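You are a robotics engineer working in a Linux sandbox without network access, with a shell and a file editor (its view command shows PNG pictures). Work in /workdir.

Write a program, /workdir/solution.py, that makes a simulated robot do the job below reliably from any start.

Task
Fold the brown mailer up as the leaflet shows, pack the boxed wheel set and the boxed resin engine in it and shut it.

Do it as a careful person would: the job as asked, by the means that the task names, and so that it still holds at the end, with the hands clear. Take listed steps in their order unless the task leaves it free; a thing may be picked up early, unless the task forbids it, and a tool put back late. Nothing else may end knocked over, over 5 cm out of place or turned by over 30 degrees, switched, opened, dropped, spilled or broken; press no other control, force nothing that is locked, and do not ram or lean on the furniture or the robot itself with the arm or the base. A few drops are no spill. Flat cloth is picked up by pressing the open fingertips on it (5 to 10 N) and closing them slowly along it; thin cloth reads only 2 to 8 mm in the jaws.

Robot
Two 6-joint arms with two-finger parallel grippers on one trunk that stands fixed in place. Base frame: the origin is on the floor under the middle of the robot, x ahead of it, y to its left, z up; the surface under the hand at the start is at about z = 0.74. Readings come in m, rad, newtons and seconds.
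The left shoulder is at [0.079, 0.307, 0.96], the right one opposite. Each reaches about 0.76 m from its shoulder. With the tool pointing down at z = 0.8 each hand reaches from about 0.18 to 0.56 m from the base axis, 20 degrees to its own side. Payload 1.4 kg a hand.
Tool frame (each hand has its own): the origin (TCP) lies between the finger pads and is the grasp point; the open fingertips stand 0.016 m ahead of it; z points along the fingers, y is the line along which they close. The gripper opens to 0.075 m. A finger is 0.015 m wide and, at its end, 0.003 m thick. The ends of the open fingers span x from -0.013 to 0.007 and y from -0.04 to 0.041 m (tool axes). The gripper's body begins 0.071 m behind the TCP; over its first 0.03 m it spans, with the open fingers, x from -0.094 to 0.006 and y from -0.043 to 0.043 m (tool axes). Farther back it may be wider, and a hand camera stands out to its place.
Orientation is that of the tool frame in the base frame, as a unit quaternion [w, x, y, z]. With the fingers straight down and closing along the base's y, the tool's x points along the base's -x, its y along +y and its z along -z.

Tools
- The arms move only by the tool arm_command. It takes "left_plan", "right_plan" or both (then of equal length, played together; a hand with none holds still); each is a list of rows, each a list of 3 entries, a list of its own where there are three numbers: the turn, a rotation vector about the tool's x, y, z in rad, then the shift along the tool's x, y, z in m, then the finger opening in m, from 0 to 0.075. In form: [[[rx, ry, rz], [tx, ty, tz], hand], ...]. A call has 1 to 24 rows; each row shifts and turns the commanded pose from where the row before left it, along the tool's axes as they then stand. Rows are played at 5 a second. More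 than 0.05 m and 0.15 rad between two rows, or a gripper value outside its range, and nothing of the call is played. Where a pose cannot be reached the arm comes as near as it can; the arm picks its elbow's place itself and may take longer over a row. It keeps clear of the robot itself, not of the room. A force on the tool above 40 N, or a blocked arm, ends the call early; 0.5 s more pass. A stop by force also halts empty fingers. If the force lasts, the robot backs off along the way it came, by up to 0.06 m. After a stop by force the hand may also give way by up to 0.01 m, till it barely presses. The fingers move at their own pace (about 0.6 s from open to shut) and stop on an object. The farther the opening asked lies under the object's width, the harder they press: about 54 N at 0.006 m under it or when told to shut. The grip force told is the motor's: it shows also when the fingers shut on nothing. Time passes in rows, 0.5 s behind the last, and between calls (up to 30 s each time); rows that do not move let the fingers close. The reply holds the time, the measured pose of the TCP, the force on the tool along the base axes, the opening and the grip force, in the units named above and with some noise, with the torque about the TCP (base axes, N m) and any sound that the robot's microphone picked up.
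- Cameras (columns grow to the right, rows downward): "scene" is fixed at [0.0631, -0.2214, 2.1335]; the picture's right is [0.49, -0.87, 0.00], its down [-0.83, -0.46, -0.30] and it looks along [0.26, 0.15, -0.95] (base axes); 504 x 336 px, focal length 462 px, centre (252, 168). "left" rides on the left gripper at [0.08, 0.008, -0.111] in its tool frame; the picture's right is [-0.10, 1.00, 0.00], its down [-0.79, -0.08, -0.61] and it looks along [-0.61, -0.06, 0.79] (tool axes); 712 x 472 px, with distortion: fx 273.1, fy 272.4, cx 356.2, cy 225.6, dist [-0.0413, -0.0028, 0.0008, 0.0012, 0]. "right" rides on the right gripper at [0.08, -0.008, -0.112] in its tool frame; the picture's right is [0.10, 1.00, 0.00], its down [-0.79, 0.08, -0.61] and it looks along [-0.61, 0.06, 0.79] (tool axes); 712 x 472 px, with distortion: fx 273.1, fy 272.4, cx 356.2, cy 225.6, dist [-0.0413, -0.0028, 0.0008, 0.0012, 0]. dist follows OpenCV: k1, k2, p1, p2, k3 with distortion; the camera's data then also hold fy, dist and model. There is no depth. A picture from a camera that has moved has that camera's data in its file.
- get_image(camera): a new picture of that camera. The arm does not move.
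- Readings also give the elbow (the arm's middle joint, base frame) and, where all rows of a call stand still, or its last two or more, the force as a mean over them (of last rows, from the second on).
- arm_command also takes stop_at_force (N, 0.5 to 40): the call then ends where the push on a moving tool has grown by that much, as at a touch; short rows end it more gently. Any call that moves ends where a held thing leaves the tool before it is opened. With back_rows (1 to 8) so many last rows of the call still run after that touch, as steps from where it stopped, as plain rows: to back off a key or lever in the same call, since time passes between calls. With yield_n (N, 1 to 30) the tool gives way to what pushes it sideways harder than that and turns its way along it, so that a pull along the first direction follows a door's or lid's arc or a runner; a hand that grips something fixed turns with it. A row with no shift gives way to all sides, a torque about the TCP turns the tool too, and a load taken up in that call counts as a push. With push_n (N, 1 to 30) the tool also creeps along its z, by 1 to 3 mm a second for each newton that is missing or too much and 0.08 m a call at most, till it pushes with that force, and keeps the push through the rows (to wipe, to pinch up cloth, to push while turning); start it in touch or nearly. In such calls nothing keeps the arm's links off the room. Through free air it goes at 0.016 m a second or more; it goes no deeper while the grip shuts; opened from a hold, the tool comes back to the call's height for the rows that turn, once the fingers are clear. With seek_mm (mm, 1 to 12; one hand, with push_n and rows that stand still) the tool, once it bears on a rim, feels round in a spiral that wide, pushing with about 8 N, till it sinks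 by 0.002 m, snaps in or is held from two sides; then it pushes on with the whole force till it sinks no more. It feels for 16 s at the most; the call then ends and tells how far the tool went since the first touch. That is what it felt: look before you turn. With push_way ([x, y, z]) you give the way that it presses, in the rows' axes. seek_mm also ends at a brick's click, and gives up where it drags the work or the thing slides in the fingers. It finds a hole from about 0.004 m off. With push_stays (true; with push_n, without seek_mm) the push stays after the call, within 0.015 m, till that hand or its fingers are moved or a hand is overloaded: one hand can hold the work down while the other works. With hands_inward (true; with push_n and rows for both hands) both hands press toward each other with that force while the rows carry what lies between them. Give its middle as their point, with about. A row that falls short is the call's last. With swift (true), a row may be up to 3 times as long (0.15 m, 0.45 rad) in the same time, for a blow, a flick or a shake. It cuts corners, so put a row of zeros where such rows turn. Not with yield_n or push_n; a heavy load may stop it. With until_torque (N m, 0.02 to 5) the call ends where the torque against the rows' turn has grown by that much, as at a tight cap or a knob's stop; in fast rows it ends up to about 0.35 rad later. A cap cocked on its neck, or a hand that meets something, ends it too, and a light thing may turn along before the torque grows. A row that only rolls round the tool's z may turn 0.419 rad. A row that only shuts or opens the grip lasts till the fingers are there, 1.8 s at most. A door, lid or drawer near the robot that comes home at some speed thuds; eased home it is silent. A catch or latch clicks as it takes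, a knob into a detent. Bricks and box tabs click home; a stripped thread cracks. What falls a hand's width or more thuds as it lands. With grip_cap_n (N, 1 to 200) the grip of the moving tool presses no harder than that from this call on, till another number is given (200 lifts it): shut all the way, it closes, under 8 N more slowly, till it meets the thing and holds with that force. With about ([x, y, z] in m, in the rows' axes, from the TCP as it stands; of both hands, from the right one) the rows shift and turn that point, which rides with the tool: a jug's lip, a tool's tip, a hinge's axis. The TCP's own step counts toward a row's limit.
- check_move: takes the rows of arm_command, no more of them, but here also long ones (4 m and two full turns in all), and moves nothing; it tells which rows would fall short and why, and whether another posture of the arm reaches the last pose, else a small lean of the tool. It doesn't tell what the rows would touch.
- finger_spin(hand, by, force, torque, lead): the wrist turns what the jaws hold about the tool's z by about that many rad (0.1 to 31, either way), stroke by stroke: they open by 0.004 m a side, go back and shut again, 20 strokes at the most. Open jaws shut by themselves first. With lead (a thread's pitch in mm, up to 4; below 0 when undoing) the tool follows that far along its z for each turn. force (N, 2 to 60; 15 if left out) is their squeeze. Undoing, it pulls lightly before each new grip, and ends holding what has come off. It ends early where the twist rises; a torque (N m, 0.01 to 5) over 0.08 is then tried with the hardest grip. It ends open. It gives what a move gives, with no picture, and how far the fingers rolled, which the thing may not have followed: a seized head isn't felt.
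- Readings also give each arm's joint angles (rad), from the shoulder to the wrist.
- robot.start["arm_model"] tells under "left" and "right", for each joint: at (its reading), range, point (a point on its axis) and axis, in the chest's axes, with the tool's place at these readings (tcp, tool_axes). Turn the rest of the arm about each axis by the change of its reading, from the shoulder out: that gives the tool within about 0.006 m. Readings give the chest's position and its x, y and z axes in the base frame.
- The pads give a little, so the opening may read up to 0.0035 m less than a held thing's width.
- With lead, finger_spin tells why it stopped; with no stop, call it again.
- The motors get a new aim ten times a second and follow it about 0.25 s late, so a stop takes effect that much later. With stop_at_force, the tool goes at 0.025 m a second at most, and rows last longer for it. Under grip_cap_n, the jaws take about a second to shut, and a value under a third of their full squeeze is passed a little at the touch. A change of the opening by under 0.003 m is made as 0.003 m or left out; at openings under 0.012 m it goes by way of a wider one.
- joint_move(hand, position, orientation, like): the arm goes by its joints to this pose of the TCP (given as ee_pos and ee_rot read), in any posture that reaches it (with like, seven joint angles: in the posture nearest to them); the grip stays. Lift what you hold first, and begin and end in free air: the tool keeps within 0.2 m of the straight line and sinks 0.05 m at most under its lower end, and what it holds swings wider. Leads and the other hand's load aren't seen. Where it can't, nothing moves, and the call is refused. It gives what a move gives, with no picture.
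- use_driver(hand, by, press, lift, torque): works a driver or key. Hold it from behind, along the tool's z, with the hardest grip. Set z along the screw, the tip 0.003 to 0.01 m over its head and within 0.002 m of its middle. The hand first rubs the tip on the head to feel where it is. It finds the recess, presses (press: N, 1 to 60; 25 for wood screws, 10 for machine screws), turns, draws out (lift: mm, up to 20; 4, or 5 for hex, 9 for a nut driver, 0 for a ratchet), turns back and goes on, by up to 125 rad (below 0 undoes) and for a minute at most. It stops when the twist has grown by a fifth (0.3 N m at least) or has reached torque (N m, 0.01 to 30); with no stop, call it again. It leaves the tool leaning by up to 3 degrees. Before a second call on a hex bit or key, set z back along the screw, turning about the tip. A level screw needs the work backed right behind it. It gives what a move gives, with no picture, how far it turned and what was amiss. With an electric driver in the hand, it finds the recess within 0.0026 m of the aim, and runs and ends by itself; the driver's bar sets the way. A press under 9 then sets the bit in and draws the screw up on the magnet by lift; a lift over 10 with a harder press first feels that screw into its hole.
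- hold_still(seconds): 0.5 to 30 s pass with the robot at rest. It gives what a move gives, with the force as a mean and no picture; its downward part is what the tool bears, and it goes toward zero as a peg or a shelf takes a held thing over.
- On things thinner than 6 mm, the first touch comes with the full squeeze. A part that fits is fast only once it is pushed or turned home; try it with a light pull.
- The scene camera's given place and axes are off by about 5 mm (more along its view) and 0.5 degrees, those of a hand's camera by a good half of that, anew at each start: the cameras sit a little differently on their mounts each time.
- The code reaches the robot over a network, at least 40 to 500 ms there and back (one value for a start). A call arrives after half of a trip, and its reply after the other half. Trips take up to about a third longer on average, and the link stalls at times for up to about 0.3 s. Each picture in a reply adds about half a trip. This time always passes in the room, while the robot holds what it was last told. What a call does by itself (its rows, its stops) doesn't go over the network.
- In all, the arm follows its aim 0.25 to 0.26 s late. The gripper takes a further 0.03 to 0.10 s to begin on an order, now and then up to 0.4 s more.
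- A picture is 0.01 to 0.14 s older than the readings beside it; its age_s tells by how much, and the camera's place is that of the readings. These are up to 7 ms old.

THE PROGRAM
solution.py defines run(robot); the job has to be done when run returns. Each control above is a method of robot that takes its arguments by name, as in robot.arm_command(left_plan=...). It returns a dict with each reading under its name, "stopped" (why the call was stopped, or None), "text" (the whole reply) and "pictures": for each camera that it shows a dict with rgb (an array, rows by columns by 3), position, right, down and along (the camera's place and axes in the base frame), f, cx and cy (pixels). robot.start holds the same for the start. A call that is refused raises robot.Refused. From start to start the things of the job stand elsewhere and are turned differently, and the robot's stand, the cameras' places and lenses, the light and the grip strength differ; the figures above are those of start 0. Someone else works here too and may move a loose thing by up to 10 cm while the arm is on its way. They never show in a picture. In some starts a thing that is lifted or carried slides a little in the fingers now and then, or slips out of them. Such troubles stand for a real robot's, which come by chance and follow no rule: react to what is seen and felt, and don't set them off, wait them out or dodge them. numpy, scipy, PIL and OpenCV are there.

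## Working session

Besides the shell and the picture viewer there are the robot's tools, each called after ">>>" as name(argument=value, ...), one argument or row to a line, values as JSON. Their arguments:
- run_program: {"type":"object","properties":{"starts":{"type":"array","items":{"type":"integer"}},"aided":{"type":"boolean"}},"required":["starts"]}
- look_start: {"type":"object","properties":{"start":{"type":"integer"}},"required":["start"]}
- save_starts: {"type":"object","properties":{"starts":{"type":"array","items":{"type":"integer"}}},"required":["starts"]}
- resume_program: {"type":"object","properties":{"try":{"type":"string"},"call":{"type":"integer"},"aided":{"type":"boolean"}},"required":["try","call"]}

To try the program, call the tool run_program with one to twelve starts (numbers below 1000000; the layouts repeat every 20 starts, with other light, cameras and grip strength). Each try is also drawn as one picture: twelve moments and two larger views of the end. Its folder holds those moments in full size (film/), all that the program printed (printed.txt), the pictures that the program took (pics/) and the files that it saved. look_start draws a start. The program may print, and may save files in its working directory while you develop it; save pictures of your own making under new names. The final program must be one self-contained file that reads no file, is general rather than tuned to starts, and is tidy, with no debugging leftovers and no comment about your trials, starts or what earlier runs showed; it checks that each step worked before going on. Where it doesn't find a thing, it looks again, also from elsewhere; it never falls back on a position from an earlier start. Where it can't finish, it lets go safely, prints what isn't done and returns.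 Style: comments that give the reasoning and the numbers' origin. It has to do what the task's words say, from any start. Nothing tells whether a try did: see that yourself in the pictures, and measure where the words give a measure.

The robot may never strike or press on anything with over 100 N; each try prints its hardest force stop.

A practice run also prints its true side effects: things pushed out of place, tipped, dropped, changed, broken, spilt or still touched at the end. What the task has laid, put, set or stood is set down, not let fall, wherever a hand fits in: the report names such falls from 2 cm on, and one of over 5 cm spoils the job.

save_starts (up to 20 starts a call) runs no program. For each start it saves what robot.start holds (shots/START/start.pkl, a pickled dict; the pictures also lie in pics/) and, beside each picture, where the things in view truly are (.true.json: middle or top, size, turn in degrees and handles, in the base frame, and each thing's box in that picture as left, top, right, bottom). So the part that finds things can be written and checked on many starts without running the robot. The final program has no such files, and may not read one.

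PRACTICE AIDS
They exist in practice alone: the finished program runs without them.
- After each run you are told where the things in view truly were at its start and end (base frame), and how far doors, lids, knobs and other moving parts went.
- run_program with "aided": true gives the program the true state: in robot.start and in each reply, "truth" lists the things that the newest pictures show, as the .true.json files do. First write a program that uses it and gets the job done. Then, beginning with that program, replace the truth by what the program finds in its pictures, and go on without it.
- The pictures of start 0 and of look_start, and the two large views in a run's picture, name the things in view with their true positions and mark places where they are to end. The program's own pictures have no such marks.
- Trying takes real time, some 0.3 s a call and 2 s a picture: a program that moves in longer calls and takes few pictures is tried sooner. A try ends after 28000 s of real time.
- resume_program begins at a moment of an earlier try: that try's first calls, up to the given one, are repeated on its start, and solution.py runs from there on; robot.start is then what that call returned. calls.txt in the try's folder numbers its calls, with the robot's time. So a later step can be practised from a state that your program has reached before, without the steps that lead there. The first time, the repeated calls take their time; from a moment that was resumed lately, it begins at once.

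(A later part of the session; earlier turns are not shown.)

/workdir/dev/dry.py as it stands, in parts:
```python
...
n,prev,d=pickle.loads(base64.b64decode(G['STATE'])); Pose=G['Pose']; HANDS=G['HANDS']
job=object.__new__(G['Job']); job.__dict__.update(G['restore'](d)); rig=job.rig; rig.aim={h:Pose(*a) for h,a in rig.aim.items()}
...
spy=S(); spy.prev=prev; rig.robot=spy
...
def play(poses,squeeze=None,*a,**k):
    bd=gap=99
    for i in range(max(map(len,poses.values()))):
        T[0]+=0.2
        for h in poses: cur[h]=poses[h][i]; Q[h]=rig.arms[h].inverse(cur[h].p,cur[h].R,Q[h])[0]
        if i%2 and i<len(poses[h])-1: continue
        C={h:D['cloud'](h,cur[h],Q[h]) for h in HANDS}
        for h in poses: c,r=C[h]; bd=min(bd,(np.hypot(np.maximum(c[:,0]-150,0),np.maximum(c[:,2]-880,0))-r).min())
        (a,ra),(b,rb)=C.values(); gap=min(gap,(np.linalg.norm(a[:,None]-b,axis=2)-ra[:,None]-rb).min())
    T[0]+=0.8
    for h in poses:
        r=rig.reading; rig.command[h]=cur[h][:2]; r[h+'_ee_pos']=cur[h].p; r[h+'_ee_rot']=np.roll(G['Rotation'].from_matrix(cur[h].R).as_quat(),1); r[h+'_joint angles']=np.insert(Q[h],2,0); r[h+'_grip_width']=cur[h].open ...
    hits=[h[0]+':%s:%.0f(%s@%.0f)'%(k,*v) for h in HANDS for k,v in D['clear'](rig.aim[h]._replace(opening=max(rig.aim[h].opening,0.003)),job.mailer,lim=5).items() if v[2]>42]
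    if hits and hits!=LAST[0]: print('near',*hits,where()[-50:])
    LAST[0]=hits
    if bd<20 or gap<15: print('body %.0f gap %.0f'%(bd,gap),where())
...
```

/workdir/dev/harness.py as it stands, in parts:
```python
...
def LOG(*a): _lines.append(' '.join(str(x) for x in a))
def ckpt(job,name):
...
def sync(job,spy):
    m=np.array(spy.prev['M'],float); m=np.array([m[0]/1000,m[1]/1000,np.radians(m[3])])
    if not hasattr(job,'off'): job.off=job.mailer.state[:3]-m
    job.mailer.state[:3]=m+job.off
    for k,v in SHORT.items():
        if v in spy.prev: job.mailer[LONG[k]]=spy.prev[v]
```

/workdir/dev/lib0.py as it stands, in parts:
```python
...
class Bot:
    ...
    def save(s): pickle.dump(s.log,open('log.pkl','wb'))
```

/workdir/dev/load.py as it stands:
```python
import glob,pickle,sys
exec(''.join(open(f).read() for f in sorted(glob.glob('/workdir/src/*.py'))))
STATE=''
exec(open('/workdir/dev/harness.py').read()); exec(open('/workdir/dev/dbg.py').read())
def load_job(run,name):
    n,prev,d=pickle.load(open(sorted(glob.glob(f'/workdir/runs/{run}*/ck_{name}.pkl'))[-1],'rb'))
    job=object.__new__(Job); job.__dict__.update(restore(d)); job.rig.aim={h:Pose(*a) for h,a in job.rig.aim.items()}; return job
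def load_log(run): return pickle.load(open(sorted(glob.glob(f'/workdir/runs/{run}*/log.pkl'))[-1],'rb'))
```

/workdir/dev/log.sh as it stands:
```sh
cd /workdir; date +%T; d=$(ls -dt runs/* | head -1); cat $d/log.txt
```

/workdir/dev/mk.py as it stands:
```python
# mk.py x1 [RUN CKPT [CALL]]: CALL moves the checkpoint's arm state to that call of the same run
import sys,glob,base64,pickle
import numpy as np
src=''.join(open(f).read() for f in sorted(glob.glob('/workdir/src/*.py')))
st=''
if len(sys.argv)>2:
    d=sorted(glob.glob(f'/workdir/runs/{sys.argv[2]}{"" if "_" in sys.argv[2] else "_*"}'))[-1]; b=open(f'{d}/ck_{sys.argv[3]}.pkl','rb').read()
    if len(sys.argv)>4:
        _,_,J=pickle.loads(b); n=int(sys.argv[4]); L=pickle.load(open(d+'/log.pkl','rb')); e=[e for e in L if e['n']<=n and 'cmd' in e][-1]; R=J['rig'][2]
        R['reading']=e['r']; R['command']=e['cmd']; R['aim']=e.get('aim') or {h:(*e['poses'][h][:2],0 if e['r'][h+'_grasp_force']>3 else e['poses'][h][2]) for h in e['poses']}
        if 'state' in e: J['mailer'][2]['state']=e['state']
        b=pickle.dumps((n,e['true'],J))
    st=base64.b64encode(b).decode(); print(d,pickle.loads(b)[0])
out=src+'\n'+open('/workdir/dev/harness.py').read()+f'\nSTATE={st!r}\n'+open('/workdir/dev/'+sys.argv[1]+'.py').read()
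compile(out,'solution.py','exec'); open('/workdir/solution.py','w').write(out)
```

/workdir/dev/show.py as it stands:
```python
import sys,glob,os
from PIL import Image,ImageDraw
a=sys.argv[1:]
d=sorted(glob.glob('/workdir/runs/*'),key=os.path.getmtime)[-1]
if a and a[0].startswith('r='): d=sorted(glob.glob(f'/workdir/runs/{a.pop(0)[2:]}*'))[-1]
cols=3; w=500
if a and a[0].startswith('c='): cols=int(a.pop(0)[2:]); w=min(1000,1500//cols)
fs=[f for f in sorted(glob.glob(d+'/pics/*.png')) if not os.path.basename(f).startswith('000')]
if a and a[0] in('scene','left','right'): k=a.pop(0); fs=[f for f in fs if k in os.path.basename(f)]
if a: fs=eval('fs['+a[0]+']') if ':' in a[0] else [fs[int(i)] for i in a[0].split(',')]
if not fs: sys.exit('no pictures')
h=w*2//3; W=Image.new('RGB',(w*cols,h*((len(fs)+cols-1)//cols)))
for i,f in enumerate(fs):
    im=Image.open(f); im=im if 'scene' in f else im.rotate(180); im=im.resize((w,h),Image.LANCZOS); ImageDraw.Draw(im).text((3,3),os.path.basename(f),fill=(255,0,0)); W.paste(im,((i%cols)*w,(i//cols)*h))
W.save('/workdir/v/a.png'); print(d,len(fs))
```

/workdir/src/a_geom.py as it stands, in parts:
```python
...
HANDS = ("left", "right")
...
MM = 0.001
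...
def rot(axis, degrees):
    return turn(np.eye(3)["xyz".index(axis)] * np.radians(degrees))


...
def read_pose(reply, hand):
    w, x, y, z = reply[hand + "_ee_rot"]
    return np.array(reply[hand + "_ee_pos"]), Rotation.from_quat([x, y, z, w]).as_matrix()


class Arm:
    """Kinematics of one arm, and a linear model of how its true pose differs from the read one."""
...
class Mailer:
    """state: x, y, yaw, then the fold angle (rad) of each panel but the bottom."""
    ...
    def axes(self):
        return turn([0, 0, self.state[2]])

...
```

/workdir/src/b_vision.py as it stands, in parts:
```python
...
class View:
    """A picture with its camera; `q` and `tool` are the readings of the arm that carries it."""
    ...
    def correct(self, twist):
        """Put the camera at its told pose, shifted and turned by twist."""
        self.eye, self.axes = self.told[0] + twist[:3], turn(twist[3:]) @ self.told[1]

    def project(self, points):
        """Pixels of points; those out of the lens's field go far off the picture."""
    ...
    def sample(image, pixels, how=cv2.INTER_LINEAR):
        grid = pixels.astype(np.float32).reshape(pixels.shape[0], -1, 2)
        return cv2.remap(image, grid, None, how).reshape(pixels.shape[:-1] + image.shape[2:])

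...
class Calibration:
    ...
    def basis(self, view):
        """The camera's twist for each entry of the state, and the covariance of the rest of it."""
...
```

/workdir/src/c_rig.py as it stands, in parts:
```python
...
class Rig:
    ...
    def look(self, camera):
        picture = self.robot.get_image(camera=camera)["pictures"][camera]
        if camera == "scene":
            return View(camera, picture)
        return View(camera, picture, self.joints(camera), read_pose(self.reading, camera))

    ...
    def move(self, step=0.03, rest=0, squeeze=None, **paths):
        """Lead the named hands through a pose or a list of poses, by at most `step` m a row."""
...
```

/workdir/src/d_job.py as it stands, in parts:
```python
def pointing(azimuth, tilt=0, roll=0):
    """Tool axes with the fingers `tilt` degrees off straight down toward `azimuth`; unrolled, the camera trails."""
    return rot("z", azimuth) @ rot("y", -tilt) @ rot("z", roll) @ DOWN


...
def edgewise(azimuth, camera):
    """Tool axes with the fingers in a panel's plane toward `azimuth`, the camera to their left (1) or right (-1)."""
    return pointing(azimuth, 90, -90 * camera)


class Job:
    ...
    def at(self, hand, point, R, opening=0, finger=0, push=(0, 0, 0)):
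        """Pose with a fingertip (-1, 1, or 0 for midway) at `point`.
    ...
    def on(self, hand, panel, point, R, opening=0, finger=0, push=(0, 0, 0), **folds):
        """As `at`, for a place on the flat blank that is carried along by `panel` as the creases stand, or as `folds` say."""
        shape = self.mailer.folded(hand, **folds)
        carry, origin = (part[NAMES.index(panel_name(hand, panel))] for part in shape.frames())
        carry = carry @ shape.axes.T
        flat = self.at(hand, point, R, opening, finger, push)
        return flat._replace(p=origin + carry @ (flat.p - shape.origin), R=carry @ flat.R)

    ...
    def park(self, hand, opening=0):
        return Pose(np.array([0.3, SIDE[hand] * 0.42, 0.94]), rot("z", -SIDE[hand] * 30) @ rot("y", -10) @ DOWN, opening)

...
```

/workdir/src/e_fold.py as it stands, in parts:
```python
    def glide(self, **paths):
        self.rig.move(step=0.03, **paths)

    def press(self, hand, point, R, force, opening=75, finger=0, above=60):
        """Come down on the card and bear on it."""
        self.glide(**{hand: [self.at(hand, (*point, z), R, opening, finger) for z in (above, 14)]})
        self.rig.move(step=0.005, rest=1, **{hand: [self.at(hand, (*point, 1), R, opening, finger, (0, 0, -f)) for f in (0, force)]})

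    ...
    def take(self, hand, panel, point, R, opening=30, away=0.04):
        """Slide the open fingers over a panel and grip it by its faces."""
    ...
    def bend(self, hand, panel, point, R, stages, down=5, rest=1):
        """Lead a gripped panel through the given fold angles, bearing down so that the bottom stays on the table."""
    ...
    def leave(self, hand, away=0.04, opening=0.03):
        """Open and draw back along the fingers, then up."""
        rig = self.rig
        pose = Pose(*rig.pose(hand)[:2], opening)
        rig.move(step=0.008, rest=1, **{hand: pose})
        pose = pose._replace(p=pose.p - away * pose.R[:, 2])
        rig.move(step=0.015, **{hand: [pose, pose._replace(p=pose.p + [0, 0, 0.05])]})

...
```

```bash
cd /workdir && cut -c1-150 runs/042_start16/log.txt | head -42; sed -n '/^def experiment/,$p' runs/042_start16/solution.py; sed -n '/^def experiment/,$p' runs/049_start16/solution.py; cut -c1-150 runs/049_start16/log.txt; sed -n '/^def experiment/,$p' runs/050_start16/solution.py; head -8 runs/050_start16/log.txt
```

```text
191  R -32,54,12|28,54,12 F-0.4,0.3,1.6 g60/0  
192  R -33,56,1|26,56,0 F-0.1,-0.4,-15.4 g60/0 M=(344,-57,0,2,0) 
193  L -4,244,14 F-0.1,1.2,0.8  
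194  L -5,197,14 F0.2,-0.7,0.0 li=30 lt=3 lo=3 
195  L -4,185,33 F-0.2,-0.3,0.8 li=36 lt=5 lo=10 
196  L -5,160,70 F-0.1,-0.3,1.4 li=40 lt=7 lo=33 F=77 B=76 lfe=66 
197  L -0,116,101 F0.1,-0.4,0.4 li=48 lt=9 lo=55 F=70 B=69 lfe=74 lbe=73 
198  L -1,73,100 F0.3,-0.4,-0.3 li=50 lt=10 lo=77 lfe=84 lbe=84 F=69 B=67 
199  L -2,51,106|1,80,68 F1.2,-0.8,-4.4 g48/0 li=98 lt=12 lfe=87 lo=65 lbe=78 F=68 B=66 
200  L 1,41,93|3,75,67 F2.2,-0.7,-8.9 g43/0 lt=11 lfe=98 lo=71 lbe=88 
201  L 2,42,77|3,72,66 F2.6,-0.8,-12.0 g32/0 lfe=102 lo=72 lbe=91 
202  L 3,42,70|3,65,64 F3.1,-0.3,-13.4 g24/0 lt=10 lo=78 lfe=115 lbe=104 F=69 
203  L 3,46,63|4,57,62 F3.2,1.6,-13.6 g11/0 lt=9 lo=84 lfe=128 lbe=118 F=72 B=68 
204  L 4,56,61 F1.5,1.9,-8.0 lo=85 lbe=119 B=69 
205  L 3,33,71|3,62,67 F1.3,0.3,-3.0 g29/0 li=99 lo=77 lfe=96 lbe=83 F=68 B=67 
206  L -2,42,133|-2,71,129 F0.5,-0.3,-0.7 g29/0 li=57 lfe=72 lbe=68 lt=2 
207 pic left  
208  R -36,57,121|24,57,121 F0.0,0.2,-0.4 g60/0 lo=44 
209  L -34,480,184 F0.1,0.1,-0.3 R -67,360,183 F0.2,-0.0,0.1  
CKPT left 209
210  L -31,49,14|29,49,14 F0.2,-0.2,0.0 g60/0  
211  L -30,53,-0|30,53,0 F-0.2,-0.3,-14.8 g60/0  
212  R -7,247,15 F0.8,-1.2,-1.0  
213  R -6,200,14 F0.7,-2.0,-1.1 ri=26 rt=3 ro=2 
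214  R -6,187,33 F0.5,-2.4,-0.9 ri=35 rt=6 ro=8 
215  R -6,161,69 F-0.1,-1.8,0.1 ri=40 rt=8 ro=32 
216  R -8,120,96 F1.0,-3.9,-1.9 ri=41 ro=59 rfe=75 B=66 rbe=74 
217  R -7,76,96 F1.1,-4.1,-2.8 ri=42 rt=9 ro=84 rfe=87 rbe=87 
218  R -8,52,106|-6,80,67 F2.4,-3.9,-8.6 g48/0 ri=93 rt=15 ro=79 rfe=93 rbe=84 
219  R -6,43,91|-5,75,66 F3.8,-3.3,-12.7 g41/0 ri=94 rt=14 ro=84 rfe=103 rbe=86 
220  R -5,39,76|-4,69,64 F4.9,-1.2,-14.6 g32/0 rt=13 ro=88 rfe=112 rbe=89 F=70 
221  R -4,42,69|-4,65,62 F6.3,-0.3,-18.4 g24/0 ro=91 rfe=121 rbe=93 F=72 
222  R -3,49,60|-3,59,59 F6.8,2.2,-19.1 g10/0 ri=93 rt=12 ro=97 rfe=136 rbe=106 F=76 
223  R -2,57,58 F4.5,2.8,-13.2 ro=98 lo=43 rfe=138 rbe=108 F=77 
224  R -2,34,68|-1,64,63 F1.2,0.5,-4.0 g30/0 ri=97 ro=88 rfe=89 rbe=89 F=72 B=65 
225  R -12,44,129|-11,74,125 F0.1,0.3,-0.3 g30/0 ri=55 rfe=77 rt=5 rbe=69 ro=52 
226 pic right  
227  L -29,53,120|31,53,121 F-0.1,-0.2,-0.2 g60/0  
228  L -33,481,185 F0.2,0.1,-1.2 R -67,364,183 F0.1,-0.4,0.7  
CKPT right 228
229 pic scene  
CKPT end 229
def experiment(job,spy):
    rig=job.rig; at=job.at
    spy.verbose=True
    for h in HANDS:
        o=OTHER[h]; sync(job,spy)
        job.press(o,(0,52),pointing(-90,25),15,60,above=130); sync(job,spy)
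        job.roll_side(h); rig.look(h)
        job.lift(o,by=0.12); job.glide(**{k:job.park(k) for k in HANDS})
        ckpt(job,h)
    rig.look('scene')
def experiment(job,spy):
    rig=job.rig; at=job.at; h,o='left','right'
    sync(job,spy)
    job.press(o,(0,52),pointing(-90,25),15,60,above=130)
    job.glide(**{h:[job.side_pose(h,(-5,180,z),55,50) for z in(150,85)]})
    rig.move(step=0.01,**{h:[job.pinching(h,*a) for a in((65,9,55),(86,8,62),(88,8,75,1.5))]})
    rig.move(step=0.006,**{h:job.pinching(h,90,8,86,3)})
    job.lift(o,by=0.12); sync(job,spy)
    job.erect(o,'front'); job.leave(o,0.03,0.04); sync(job,spy)
    job.erect(o,'back'); sync(job,spy)
    spy.verbose=True; LOG(spy.prev)
    ckpt(job,'erect')
    for a in((88,10,102,3),(88,12,118,3),(89,22,128,2),(90,40,128,2),(90,80,100,2)):
        rig.move(step=0.005,**{h:job.pinching(h,*a)})
    rig.move(step=0.004,rest=5,**{h:job.pinching(h,90,90,90,6)._replace(opening=0)})
    rig.look(h); ckpt(job,'pinched')
    job.leave(h,0.02,0.03); job.leave(o,0.01,0.04); job.glide(**{k:job.park(k) for k in HANDS})
    rig.look('scene')
{'M': (344, -59, 0, 2, 0), 'wheel': (571, 189, 0, -130, 0), 'resin': (573, -282, 0, -49, 0), 'rfe': 65, 'rt': -1, 'ro': 0, 'ri': 14, 'li': 98, 'lt': 9
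CKPT erect 225
226  L -6,58,57|-6,100,36 F0.3,-2.0,-4.4 g46/2 M=(344,-60,0,2,0) li=105 lo=82 lfe=95 
227  L -5,59,55|-4,94,42 F2.0,-3.7,-10.1 g37/2 li=106 lo=90 lfe=112 lbe=90 F=82 
228  L -3,63,56|-2,91,49 F3.6,-4.4,-15.0 g29/31 M=(345,-61,0,2,0) lt=0 li=116 lfe=109 lbe=92 
229  L -2,63,54|-2,90,50 F4.3,-2.8,-16.4 g28/48 M=(345,-62,0,2,0) lt=-6 li=123 lo=91 lfe=106 lbe=100 
230  L -1,73,51|-1,88,52 F3.6,0.0,-15.6 g15/22 M=(346,-66,0,2,0) lt=12 rbe=88 li=137 lo=90 lfe=90 lbe=90 
231  L -1,78,50|-1,89,53 F3.0,0.9,-18.4 g12/57 lt=39 li=129 
232 pic left lt=40 
CKPT pinched 232
233  L 2,65,48|2,94,55 F-0.4,0.1,-0.0 g30/0 M=(346,-65,1,1,0) lt=26 li=113 lo=87 lfe=89 lbe=89 
234  L -7,65,117|-6,94,124 F-0.2,-0.2,-0.6 g30/0 M=(346,-65,0,2,0) li=74 lt=18 lfe=77 
235  R 13,82,31|14,122,32 F0.3,-0.3,-0.4 g40/0 rbe=65 B=77 lbe=76 F~77 
236  R 10,82,92|10,122,92 F2.1,-0.5,-2.4 g40/0 lo=50 
237  L -33,481,183 F0.0,0.0,0.2 R -68,360,182 F-0.2,-0.2,1.6 F=79 
238 pic scene  
CKPT end 238
def experiment(job,spy):
    rig=job.rig; at=job.at; h,o='left','right'
    sync(job,spy); spy.verbose=True
    P=lambda z,w,f=0,lean=0: at(h,(-5,90-max(w-10,0)/2,z),rot('x',-lean)@pointing(0,24),w,0,(0,0,-f))
    rig.move(step=0.006,rest=1,**{h:P(50,22)})
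    rig.move(step=0.005,**{h:P(35,22,2)})
    rig.move(step=0.005,**{h:P(18,22,3)})
    rig.move(step=0.004,rest=8,**{h:P(18,0,3)})
    rig.look(h); ckpt(job,'deep')
    rig.move(step=0.004,rest=2,**{h:P(18,0,8,-20)})
    rig.move(step=0.004,rest=2,**{h:P(18,0,8,0)})
    rig.look(h)
    job.leave(h,0.0,0.03); job.leave(o,0.01,0.04); job.lift(h,o); job.glide(**{k:job.park(k) for k in HANDS})
    rig.look('scene')
233  L -5,74,47|-5,96,47 F-0.2,-0.4,1.1 g22/2 M=(345,-66,2,2,1) lt=27 li=121 rbe=89 lo=89 lfe=89 B=92 
234  L -4,74,34|-4,96,34 F-0.1,-0.1,-1.7 g22/0 M=(346,-66,0,2,0) li=126 lt=30 lo=90 rbe=88 lfe=90 F=81 
235  L -4,73,20|-4,96,20 F0.2,-0.3,-4.3 g22/2 lt=36 B=90 
236  L -3,86,17|-4,95,17 F-0.4,-0.2,-2.6 g8/52 M=(346,-66,1,2,0) li=123 lt=57 F=82 
237 pic left  
CKPT deep 237
238  L -3,59,37|-4,69,39 F3.8,4.2,-15.3 g10/48 M=(351,-90,10,4,6) li=121 rbe=100 lt=59 ro=6 B=91 {'stopped': 'stopped in row 11 (left hand): the arm was blocked; the commanded pose is now the measured one'}
[('experiment', 'rig.move(step=0.004,rest=2,**{h:P(18,0,8,-20)})'), ('move', 'self.play({h: rows + rows[-1:] * rest for h, rows in poses.i'), ('play', 'raise Trouble(f"a move ended early: {stop}")')] Trouble('a move ended early: stopped in row 11 (left hand): the arm was blocked; the commanded pose is now the measured one')
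```

```bash
cd /workdir && cat > dev/x1.py <<'E'
def experiment(job,spy):
    rig=job.rig; at=job.at; h,o='right','left'
    spy.verbose=True; sync(job,spy); LOG(spy.prev)
    job.glide(**{k:job.park(k) for k in HANDS})
    job.press(o,(-10,70),pointing(-90,30),15,60,above=130); sync(job,spy)
    R=edgewise(-85,-1); x=-20
    def G(y,w,outer,top,inner,panel='inner',f=0): return job.on(h,panel,(x,y,0),R,w,0,(0,0,-f),outer=outer,top=top,inner=inner)
    Rl=rot('x',35)@R
    job.glide(**{h:[at(h,(x,245,z),Rl,30,-1) for z in(60,12)]})
    rig.move(step=0.008,**{h:[at(h,(x,y,7),Rl,30,-1) for y in(240,190)]})
    rig.move(step=0.008,**{h:G(182,16,15,3,24)})
    rig.move(step=0.008,**{h:[G(170,12,32,2,14),G(159.5,9,50,0,0,'top')]})
    rig.move(step=0.004,rest=3,squeeze=200,**{h:G(159.5,0,50,0,0,'top')}); rig.look(h)
    ckpt(job,'grip')
    for a in((45,30),(35,60),(25,80),(20,95),(15,110),(10,125)):
        rig.move(step=0.008,rest=2,**{h:G(159.5,0,*a,0,'top')})
    rig.move(step=0.008,rest=10,**{h:G(159.5,0,*a,0,'top')}); rig.look(h)
    ckpt(job,'creased')
    rig.move(step=0.008,rest=2,**{h:G(159.5,0,25,65,0,'top')})
    rig.move(step=0.008,rest=2,**{h:G(159.5,40,25,65,0,'top')})
    job.leave(h,0.07,0.06); rig.look(h)
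E
python3 dev/mk.py x1 039 hook && python3 dev/dry.py | head
```

```text
/workdir/runs/039_start16 102
dry ok, 43 s
```

>>> resume_program(
  try="039_start16",
  call=102,
  aided=true,
)

```text
start 16: the program ran to its end; ended at 223 s after 5 calls; force stops 1, the hardest at 40 N; side effects: swap mailer is still touched; picture: runs/057_start16/film.png
truly, at the start (base frame, m): brown mailer middle [0.39, -0.045, 0.741], turned -90.0 degrees; boxed wheel set middle [0.571, 0.189, 0.749], turned -130.0 degrees; brown mailer inside top [0.394, -0.045, 0.743], turned -90.0 degrees; boxed resin engine middle [0.573, -0.282, 0.749], turned -49.0 degrees; brown mailer right inner wall middle [0.39, -0.239, 0.741], turned to 0.0 degrees (shut 90.0, open 0.0); brown mailer right wall top middle [0.39, -0.205, 0.741], turned to 0.0 degrees (shut 90.0, open 0.0); brown mailer right front ear middle [0.303, -0.16, 0.741], turned to -0.0 degrees (shut 90.0, open 0.0); brown mailer left inner wall middle [0.389, 0.149, 0.741], turned to 0.0 degrees (shut 90.0, open 0.0); folded blue t-shirt middle [0.56, 0.653, 0.771], turned -89.0 degrees; brown mailer right outer wall middle [0.39, -0.17, 0.741], turned to -0.0 degrees (shut 90.0, open 0.0); folded blue t-shirt middle [0.563, 0.657, 0.75], turned -91.0 degrees; brown mailer left wall top middle [0.389, 0.115, 0.741], turned to 0.0 degrees (shut 90.0, open 0.0)
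truly, at the end (base frame, m): brown mailer middle [0.366, -0.043, 0.741], turned -88.0 degrees; boxed wheel set middle [0.571, 0.189, 0.749], turned -130.0 degrees; brown mailer inside top [0.37, -0.042, 0.743], turned -88.0 degrees; boxed resin engine middle [0.573, -0.282, 0.749], turned -49.0 degrees; brown mailer left outer wall middle [0.361, 0.082, 0.742], turned to 0.1 degrees (shut 90.0, open 0.0); brown mailer right inner wall middle [0.373, -0.233, 0.755], turned to 26.3 degrees (shut 90.0, open 0.0); brown mailer left front ear middle [0.275, 0.069, 0.742], turned to 0.0 degrees (shut 90.0, open 0.0); brown mailer left wall top middle [0.36, 0.117, 0.742], turned to -0.5 degrees (shut 90.0, open 0.0); brown mailer left back ear middle [0.438, 0.063, 0.773], turned to 60.2 degrees (shut 90.0, open 0.0); brown mailer right wall top middle [0.372, -0.202, 0.742], turned to -0.4 degrees (shut 90.0, open 0.0); brown mailer front wall middle [0.278, -0.046, 0.742], turned to 0.0 degrees (shut 90.0, open 0.0); brown mailer left inner wall middle [0.359, 0.149, 0.752], turned to 21.0 degrees (shut 90.0, open 0.0); brown mailer back wall middle [0.452, -0.039, 0.754], turned to 23.1 degrees (shut 90.0, open 0.0); brown mailer right outer wall middle [0.371, -0.167, 0.742], turned to 0.0 degrees (shut 90.0, open 0.0); brown mailer right front ear middle [0.284, -0.161, 0.742], turned to 0.1 degrees (shut 90.0, open 0.0); brown mailer right back ear middle [0.454, -0.154, 0.753], turned to 0.1 degrees (shut 90.0, open 0.0)
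truly, parts that move: brown mailer right inner wall turns from 90 (shut) to 0 (open) degrees: 0 at the start, 0 to 26.3 on the way, 26.3 at the end; brown mailer right wall top turns from 90 (shut) to 0 (open) degrees: 0 at the start, -0.4 to 0 on the way, -0.4 at the end; brown mailer right front ear turns from 90 (shut) to 0 (open) degrees: -0 at the start, -0 to 0.1 on the way, 0.1 at the end; brown mailer left inner wall turns from 90 (shut) to 0 (open) degrees: 0 at the start, 0 to 21 on the way, 21 at the end; brown mailer right outer wall turns from 90 (shut) to 0 (open) degrees: -0 at the start, -0 to -0 on the way, 0 at the end; brown mailer left wall top turns from 90 (shut) to 0 (open) degrees: 0 at the start, -0.5 to 0 on the way, -0.5 at the end; brown mailer right back ear turns from 90 (shut) to 0 (open) degrees: 0.1 at the start, 0.1 to 0.1 on the way, 0.1 at the end; brown mailer right lid wing turns from 90 (shut) to 0 (open) degrees: 0.2 at the start, 0.2 to 0.2 on the way, 0.2 at the end
EXC
```

```bash
cd /workdir && sh dev/log.sh; python3 dev/show.py right -3:
```

```text
16:56:54
{'M': (366, -42, 1, 2, 0), 'wheel': (571, 189, 0, -130, 0), 'resin': (573, -282, 0, -49, 0), 'rfe': 0, 'rt': 0, 'ro': 0, 'ri': 26, 'li': 21, 'lt': 0, 'lfe': 0, 'lo': 0, 'F': 0, 'rbe': 0, 'lbe': 60, 'B': 23, 'lw': 1, 'L': 0, 'T': 0, 'rw': 0}
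103  L -55,467,183 F-0.0,-0.2,0.1 R -88,374,182 F0.0,0.1,0.8  
104  L -41,70,13|19,70,13 F0.1,0.0,0.2 g60/0  
105  L -41,73,-0|19,73,-0 F-0.5,-0.2,-14.6 g60/0 M=(366,-42,0,2,0) 
106  R -20,246,24|-21,263,-0 F1.0,-3.6,-4.1 g30/0  
107  R -10,227,25|-11,245,1 F5.8,-24.2,-17.4 g30/0 M=(366,-43,0,2,0) {'stopped': 'stopped in row 8 (right hand): the force on the tool passed its limit at 40 N (the readings are from after the stop); the commanded pose is now the measured one'}
[('experiment', 'rig.move(step=0.008,**{h:[at(h,(x,y,7),Rl,30,-1) for y in(24'), ('move', 'self.play({h: rows + rows[-1:] * rest for h, rows in poses.i'), ('play', 'raise Trouble(f"a move ended early: {stop}")')] Trouble('a move ended early: stopped in row 8 (right hand): the force on the tool passed its limit at 40 N (the readings are from after the stop); the commanded pose is now the measured one')
CKPT end 107no pictures
```

```bash
cd /workdir && sed -i 's/Rl,30,-1/Rl,30,1/g' dev/x1.py && sed -i "s/ if v\[2\]>42\]/ if v[2]>42 or k=='table' and v[0]<-1.5]/" dev/dry.py && python3 dev/mk.py x1 039 hook && python3 dev/dry.py | head
```

```text
/workdir/runs/039_start16 102
dry ok, 42 s
```

>>> resume_program(
  try="039_start16",
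  call=102,
  aided=true,
)

```text
start 16: the program ran to its end; ended at 251 s after 22 calls; force stops 0; side effects: swap mailer is still touched; picture: runs/058_start16/film.png
truly, at the start (base frame, m): brown mailer middle [0.39, -0.045, 0.741], turned -90.0 degrees; boxed wheel set middle [0.571, 0.189, 0.749], turned -130.0 degrees; brown mailer inside top [0.394, -0.045, 0.743], turned -90.0 degrees; boxed resin engine middle [0.573, -0.282, 0.749], turned -49.0 degrees; brown mailer right inner wall middle [0.39, -0.239, 0.741], turned to 0.0 degrees (shut 90.0, open 0.0); brown mailer right wall top middle [0.39, -0.205, 0.741], turned to 0.0 degrees (shut 90.0, open 0.0); brown mailer right front ear middle [0.303, -0.16, 0.741], turned to -0.0 degrees (shut 90.0, open 0.0); brown mailer left inner wall middle [0.389, 0.149, 0.741], turned to 0.0 degrees (shut 90.0, open 0.0); folded blue t-shirt middle [0.56, 0.653, 0.771], turned -89.0 degrees; brown mailer right outer wall middle [0.39, -0.17, 0.741], turned to -0.0 degrees (shut 90.0, open 0.0); folded blue t-shirt middle [0.563, 0.657, 0.75], turned -91.0 degrees; brown mailer left wall top middle [0.389, 0.115, 0.741], turned to 0.0 degrees (shut 90.0, open 0.0)
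truly, at the end (base frame, m): brown mailer middle [0.368, -0.033, 0.741], turned -88.0 degrees; boxed wheel set middle [0.571, 0.189, 0.749], turned -130.0 degrees; brown mailer inside top [0.372, -0.032, 0.743], turned -88.0 degrees; boxed resin engine middle [0.573, -0.282, 0.749], turned -49.0 degrees; brown mailer left outer wall middle [0.363, 0.092, 0.742], turned to 0.6 degrees (shut 90.0, open 0.0); brown mailer left front ear middle [0.277, 0.079, 0.742], turned to 0.3 degrees (shut 90.0, open 0.0); brown mailer left wall top middle [0.362, 0.127, 0.742], turned to -0.5 degrees (shut 90.0, open 0.0); brown mailer left back ear middle [0.44, 0.073, 0.773], turned to 59.8 degrees (shut 90.0, open 0.0); brown mailer front wall middle [0.281, -0.036, 0.742], turned to 0.1 degrees (shut 90.0, open 0.0); brown mailer back wall middle [0.454, -0.029, 0.754], turned to 22.5 degrees (shut 90.0, open 0.0); brown mailer left inner wall middle [0.361, 0.159, 0.753], turned to 21.0 degrees (shut 90.0, open 0.0); brown mailer right inner wall middle [0.375, -0.202, 0.781], turned to 69.0 degrees (shut 90.0, open 0.0); brown mailer right wall top middle [0.375, -0.192, 0.75], turned to 1.2 degrees (shut 90.0, open 0.0); brown mailer right outer wall middle [0.373, -0.157, 0.745], turned to 7.1 degrees (shut 90.0, open 0.0); brown mailer left lid wing middle [0.53, 0.079, 0.787], turned to 0.7 degrees (shut 90.0, open 0.0); brown mailer right front ear middle [0.286, -0.151, 0.742], turned to 0.1 degrees (shut 90.0, open 0.0)
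truly, parts that move: brown mailer right inner wall turns from 90 (shut) to 0 (open) degrees: 0 at the start, 0 to 121.4 on the way, 69 at the end; brown mailer right wall top turns from 90 (shut) to 0 (open) degrees: 0 at the start, -0.4 to 11.4 on the way, 1.2 at the end; brown mailer right front ear turns from 90 (shut) to 0 (open) degrees: -0 at the start, -0 to 0.1 on the way, 0.1 at the end; brown mailer left inner wall turns from 90 (shut) to 0 (open) degrees: 0 at the start, 0 to 21 on the way, 21 at the end; brown mailer right outer wall turns from 90 (shut) to 0 (open) degrees: -0 at the start, -0 to 21.8 on the way, 7.1 at the end; brown mailer left wall top turns from 90 (shut) to 0 (open) degrees: 0 at the start, -0.5 to 0 on the way, -0.5 at the end; brown mailer right back ear turns from 90 (shut) to 0 (open) degrees: 0.1 at the start, 0.1 to 0.1 on the way, 0.1 at the end; brown mailer right lid wing turns from 90 (shut) to 0 (open) degrees: 0.2 at the start, 0.2 to 0.2 on the way, 0.2 at the end
```

```bash
cd /workdir && sh dev/log.sh | tail -n +5; python3 dev/show.py right -3:
```

```text
105  L -41,74,-0|19,74,-0 F-0.4,-0.4,-14.9 g60/0 M=(366,-42,0,2,0) 
106  R -23,227,37|-24,244,12 F0.3,0.3,0.3 g30/0  
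107  R -22,172,32|-22,190,7 F0.0,0.2,-0.0 g30/0 ri=27 
108  R -22,171,37|-22,181,25 F-0.2,-0.1,0.6 g16/0 ri=33 rt=2 ro=8 
109  R -19,156,44|-19,164,39 F0.5,-7.5,-0.8 g10/5 M=(367,-38,0,2,0) ri=48 rt=8 ro=13 
110  R -19,160,40 F0.2,-7.3,0.0 g2/57 M=(368,-32,0,2,0) ri=37 rt=4 lo=1 ro=17 B=22 
111 pic right  
CKPT grip 111
112  R -17,151,49 F-0.5,-3.0,-1.7 g2/57 ri=48 rt=8 ro=22 
113  R -17,147,43 F-0.7,-0.5,-0.9 g2/57 ri=68 rt=11 ro=16 
114  R -17,147,34 F-0.5,0.4,-1.3 g2/57 ri=85 ro=8 
115  R -17,146,27 F-0.3,1.2,-1.2 g2/57 ri=99 ro=4 
116  R -17,143,22 F-0.1,2.5,-2.1 g2/57 ri=112 ro=0 rt=10 
117  R -17,140,21 F0.3,5.3,-4.0 g2/56 ri=121 ro=1 rt=8 
118  R -17,140,20 F0.3,5.3,-4.0 g2/57 ro=2 
119 pic right  
CKPT creased 119
120  R -17,153,32 F-0.3,-0.6,-0.6 g2/57 M=(368,-33,0,2,0) ri=81 rt=3 ro=7 
121  R -20,133,31|-20,173,32 F-0.3,-0.4,0.1 g40/0 ri=69 rt=1 
122  R -21,124,32|-21,185,32 F-0.0,-0.1,-0.4 g60/0  
123  R -28,122,152|-28,182,152 F0.0,-0.1,-0.5 g60/0  
124 pic right  
CKPT end 124
/workdir/runs/058_start16 3
```

View /workdir/v/a.png

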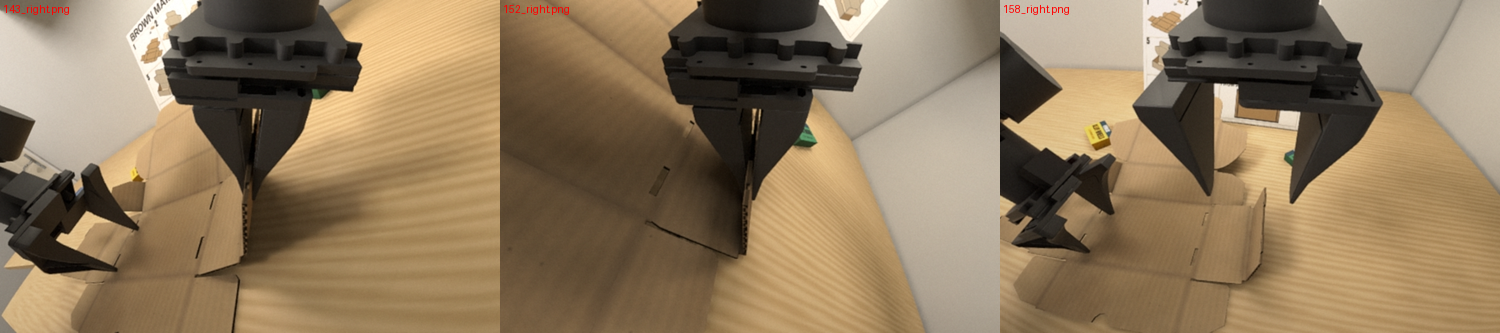

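View /workdir/runs/058_start16/film.png

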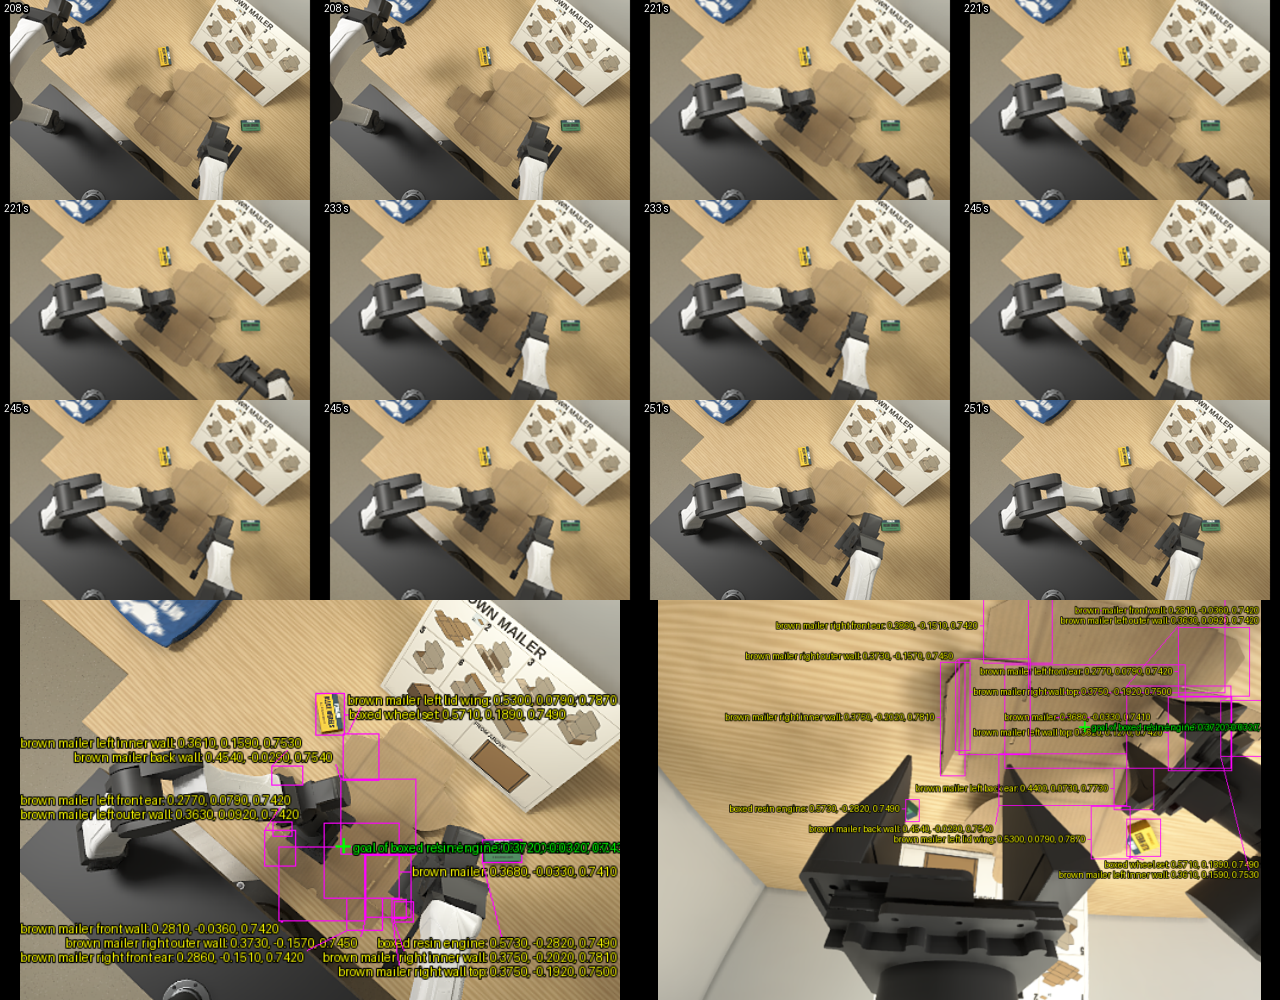

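```bash
cd /workdir && cat dev/dbg.py; cat > dev/d1.py <<'E'
exec(open('/workdir/dev/load.py').read())
from PIL import Image
j=load_job('058','end'); L=load_log('058'); cal=j.rig.calibration; ims=[]
for e in L:
    if e['name']!='get_image' or e['n'] not in(119,124): continue
    h=e['cam']; v=View(h,e['pic'],np.array(e['reading'][h+'_joint angles'])[Arm.JOINTS],read_pose(e['reading'],h)); v.correct(cal.basis(v)[0]@cal.x)
    M=e['true']['M']; m=Mailer(M[0]/1000,M[1]/1000,np.radians(M[3])); m.state[:3]+=j.off
    xs,ys=np.arange(65,-65,-.2),np.arange(-60,-120,-.2)
    P=np.stack(np.broadcast_arrays(xs[:,None],ys,2.8),-1)*MM@m.axes.T+m.origin
    im=v.sample(v.rgb,v.project(P),cv2.INTER_CUBIC); im=np.clip(im*(170/np.median(im[...,0])),0,255).astype(np.uint8)
    for y in(80,90,100): im[:15,(y-60)*5]=255
    for x in range(-60,61,10): im[(65-x)*5,:8]=255
    ims.append(im)
Image.fromarray(np.hstack(ims)).save('v/a.png')
E
python3 dev/d1.py
```

```text
def draw(view,mailer,support=None,zoom=1):
    im=cv2.resize(view.rgb,None,fx=zoom,fy=zoom,interpolation=cv2.INTER_CUBIC)
    k,at,pixel,*_=view.evidence(mailer,1)
    for i,p in zip(k,pixel):
        s=1 if support is None else support[i]
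        col=(0,0,255) if np.isnan(s) else (0,255,0) if s>0.5 else (255,0,0)
        cv2.circle(im,(int((p[0]+.5)*zoom),int((p[1]+.5)*zoom)),1,col,-1)
    return im if view.name=='scene' else im[::-1,::-1].copy()
def sheet(ims,path,cols=3,size=(600,400)):
    ims=[cv2.resize(i,size,interpolation=cv2.INTER_AREA) for i in ims]
    while len(ims)%cols: ims.append(np.zeros_like(ims[0]))
    cv2.imwrite(path,np.vstack([np.hstack(ims[i:i+cols]) for i in range(0,len(ims),cols)])[...,::-1])
import pickle,time,sys,glob
np.set_printoptions(precision=2,suppress=True,linewidth=200)
```

View /workdir/v/a.png

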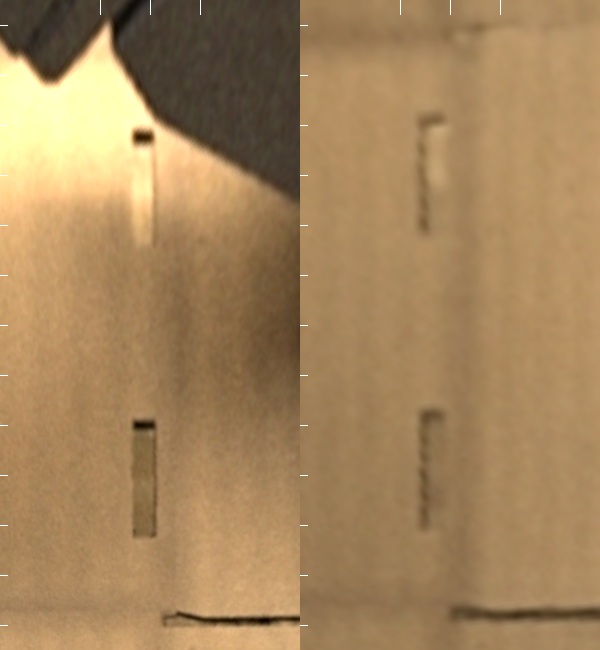

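```bash
cd /workdir && cat > dev/x1.py <<'E'
def experiment(job,spy):
    rig=job.rig; at=job.at; h,o='right','left'
    spy.verbose=True; sync(job,spy)
    R=edgewise(-85,-1); x=-20
    def G(y,w,outer,top,inner,panel='top',f=0): return job.on(h,panel,(x,y,-1.4*(w>0)),R,w,1,(0,0,-f),outer=outer,top=top,inner=inner)
    g=('inner',(x,195),R)
    job.take(h,*g); job.bend(h,*g,[dict(outer=60,top=5,inner=60),dict(outer=112,top=5,inner=20)],down=0,rest=12)
    job.bend(h,*g,[dict(outer=65,top=2,inner=30)],down=0)
    rig.move(step=0.008,rest=2,**{h:job.on(h,'inner',(x,195,0),R,50)}); sync(job,spy)
    i=spy.prev['ri']
    def H(w,outer,lean): return job.on(h,'outer',(x,159.3,-1.4*(w>0)),rot('x',lean)@R,w,1,outer=outer)
    rig.move(step=0.008,**{h:[H(50,60,25),H(50,90,10)]})
    rig.move(step=0.005,rest=3,**{h:[H(20,90,5),H(0,90,0)]}); rig.look(h)
    ckpt(job,'grip')
    for a in((70,30),(45,60),(30,80),(20,95),(15,110),(10,125)):
        rig.move(step=0.008,rest=2,**{h:G(159.3,0,*a,0)})
    rig.move(step=0.008,rest=10,**{h:G(159.3,0,*a,0)}); rig.look(h)
    ckpt(job,'creased')
    rig.move(step=0.008,rest=2,**{h:G(159.3,0,55,65,0)})
    rig.move(step=0.008,rest=2,**{h:job.on(h,'top',(x,165,0),R,30,outer=55,top=65)})
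    job.leave(h,0.07,0.06); rig.look(h)
E
python3 dev/mk.py x1 058 end && python3 dev/dry.py | head
```

```text
/workdir/runs/058_start16 124
UNREACHABLE [['j4:51', 'j4:42', 'j4:30', 'j4:15', 'j4:8', 'j4:-2', 'j4:-14', 'j4:-26']] self.rig.move(step=0.01, rest=rest, **{hand: path} < job.take(h,*g); job.bend(h,*g,[dict(outer=60,top=5
body 79 gap -30 self.rig.move(step=0.01, rest=rest, **{hand: path} < job.take(h,*g); job.bend(h,*g,[dict(outer=60,top=5
UNREACHABLE [['j4:2', 'j4:16', 'j4:28', 'j4:37']] self.rig.move(step=0.01, rest=rest, **{hand: path} < job.bend(h,*g,[dict(outer=65,top=2,inner=30)],down
near r:ri:-1(u-1@59) rig.move(step=0.005,rest=3,**{h:[H(20,90,5),H(0,90
near r:ri:-11(u-1@61) rig.move(step=0.008,rest=2,**{h:G(159.3,0,*a,0)})
near r:ri:-2(u+1@66) rig.move(step=0.008,rest=2,**{h:G(159.3,0,*a,0)})
near r:ri:-10(palm@96) rig.move(step=0.008,rest=2,**{h:G(159.3,0,*a,0)})
near r:ro:-3(f+1@43) r:rt:-4(f+1@43) r:ri:-15(palm@101) rig.move(step=0.008,rest=2,**{h:G(159.3,0,*a,0)})
near r:ro:-5(u+1@49) r:rt:-5(u+1@50) r:ri:-14(palm@100) rig.move(step=0.008,rest=2,**{h:G(159.3,0,*a,0)})
near r:ro:-7(u-1@53) r:rt:-8(u-1@57) r:ri:-8(u-1@57) rig.move(step=0.008,rest=2,**{h:G(159.3,0,*a,0)})
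```

```bash
cd /workdir && sed -i "s/g=('inner',(x,195),R)/g=('inner',(x,195),edgewise(-68,-1))/; s/dict(outer=60,top=5,inner=60),dict(outer=112,top=5,inner=20)/dict(outer=55,top=5,inner=45),dict(outer=100,top=4,inner=5)/; s/job.on(h,'inner',(x,195,0),R,50)/job.on(h,'inner',(x,195,0),g[2],50)/" dev/x1.py && python3 dev/mk.py x1 058 end && python3 dev/dry.py | grep -v "near r:r"
```

```text
/workdir/runs/058_start16 124
body 87 gap -6 rig.move(step=0.008,rest=2,**{h:G(159.3,0,*a,0)})
body 87 gap -6 rig.move(step=0.008,rest=10,**{h:G(159.3,0,*a,0)})
body 87 gap -1 rig.move(step=0.008,rest=2,**{h:G(159.3,0,55,65,0)
dry ok, 43 s
```

```bash
cd /workdir && sed -i "s/(10,125)/(7,123)/; s/55,65,0/50,65,0/; s/outer=55,top=65/outer=50,top=65/" dev/x1.py && python3 dev/mk.py x1 058 end && python3 dev/dry.py | grep -v "near r:r"
```

```text
/workdir/runs/058_start16 124
body 88 gap 12 rig.move(step=0.008,rest=2,**{h:G(159.3,0,*a,0)})
body 88 gap 12 rig.move(step=0.008,rest=10,**{h:G(159.3,0,*a,0)})
dry ok, 43 s
```

>>> resume_program(
  try="058_start16",
  call=124,
  aided=true,
)

```text
start 16: the program ran to its end; ended at 293 s after 23 calls; force stops 0; side effects: swap mailer is still touched; picture: runs/059_start16/film.png
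truly, at the start (base frame, m): brown mailer middle [0.39, -0.045, 0.741], turned -90.0 degrees; boxed wheel set middle [0.571, 0.189, 0.749], turned -130.0 degrees; brown mailer inside top [0.394, -0.045, 0.743], turned -90.0 degrees; boxed resin engine middle [0.573, -0.282, 0.749], turned -49.0 degrees; brown mailer right inner wall middle [0.39, -0.239, 0.741], turned to 0.0 degrees (shut 90.0, open 0.0); brown mailer right wall top middle [0.39, -0.205, 0.741], turned to 0.0 degrees (shut 90.0, open 0.0); brown mailer right front ear middle [0.303, -0.16, 0.741], turned to -0.0 degrees (shut 90.0, open 0.0); brown mailer left inner wall middle [0.389, 0.149, 0.741], turned to 0.0 degrees (shut 90.0, open 0.0); folded blue t-shirt middle [0.56, 0.653, 0.771], turned -89.0 degrees; brown mailer right outer wall middle [0.39, -0.17, 0.741], turned to -0.0 degrees (shut 90.0, open 0.0); folded blue t-shirt middle [0.563, 0.657, 0.75], turned -91.0 degrees; brown mailer left wall top middle [0.389, 0.115, 0.741], turned to 0.0 degrees (shut 90.0, open 0.0)
truly, at the end (base frame, m): brown mailer middle [0.368, -0.033, 0.741], turned -88.0 degrees; boxed wheel set middle [0.571, 0.189, 0.749], turned -130.0 degrees; brown mailer inside top [0.372, -0.033, 0.743], turned -88.0 degrees; boxed resin engine middle [0.573, -0.282, 0.749], turned -49.0 degrees; brown mailer left outer wall middle [0.364, 0.092, 0.742], turned to 0.5 degrees (shut 90.0, open 0.0); brown mailer left front ear middle [0.277, 0.079, 0.742], turned to 0.3 degrees (shut 90.0, open 0.0); brown mailer left wall top middle [0.362, 0.127, 0.742], turned to -0.5 degrees (shut 90.0, open 0.0); brown mailer left back ear middle [0.44, 0.072, 0.773], turned to 59.8 degrees (shut 90.0, open 0.0);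 brown mailer front wall middle [0.28, -0.036, 0.742], turned to 0.1 degrees (shut 90.0, open 0.0); brown mailer back wall middle [0.454, -0.03, 0.754], turned to 22.5 degrees (shut 90.0, open 0.0); brown mailer left inner wall middle [0.361, 0.159, 0.753], turned to 21.0 degrees (shut 90.0, open 0.0); brown mailer right inner wall middle [0.374, -0.189, 0.797], turned to 73.3 degrees (shut 90.0, open 0.0); brown mailer right wall top middle [0.374, -0.189, 0.765], turned to 1.5 degrees (shut 90.0, open 0.0); brown mailer right outer wall middle [0.373, -0.156, 0.752], turned to 20.2 degrees (shut 90.0, open 0.0); brown mailer left lid wing middle [0.53, 0.078, 0.787], turned to 0.7 degrees (shut 90.0, open 0.0); brown mailer lid middle [0.533, -0.027, 0.787], turned to -0.1 degrees (shut 90.0, open 0.0)
truly, parts that move: brown mailer right inner wall turns from 90 (shut) to 0 (open) degrees: 0 at the start, 0 to 127.3 on the way, 73.3 at the end; brown mailer right wall top turns from 90 (shut) to 0 (open) degrees: 0 at the start, -2.3 to 11.4 on the way, 1.5 at the end; brown mailer right front ear turns from 90 (shut) to 0 (open) degrees: -0 at the start, -0 to 0.1 on the way, 0.1 at the end; brown mailer left inner wall turns from 90 (shut) to 0 (open) degrees: 0 at the start, 0 to 21 on the way, 21 at the end; brown mailer right outer wall turns from 90 (shut) to 0 (open) degrees: -0 at the start, -0 to 89.7 on the way, 20.2 at the end; brown mailer left wall top turns from 90 (shut) to 0 (open) degrees: 0 at the start, -0.5 to 0 on the way, -0.5 at the end; brown mailer right back ear turns from 90 (shut) to 0 (open) degrees: 0.1 at the start, 0.1 to 0.1 on the way, 0.1 at the end; brown mailer right lid wing turns from 90 (shut) to 0 (open) degrees: 0.2 at the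 start, 0.2 to 0.2 on the way, 0.2 at the end
```

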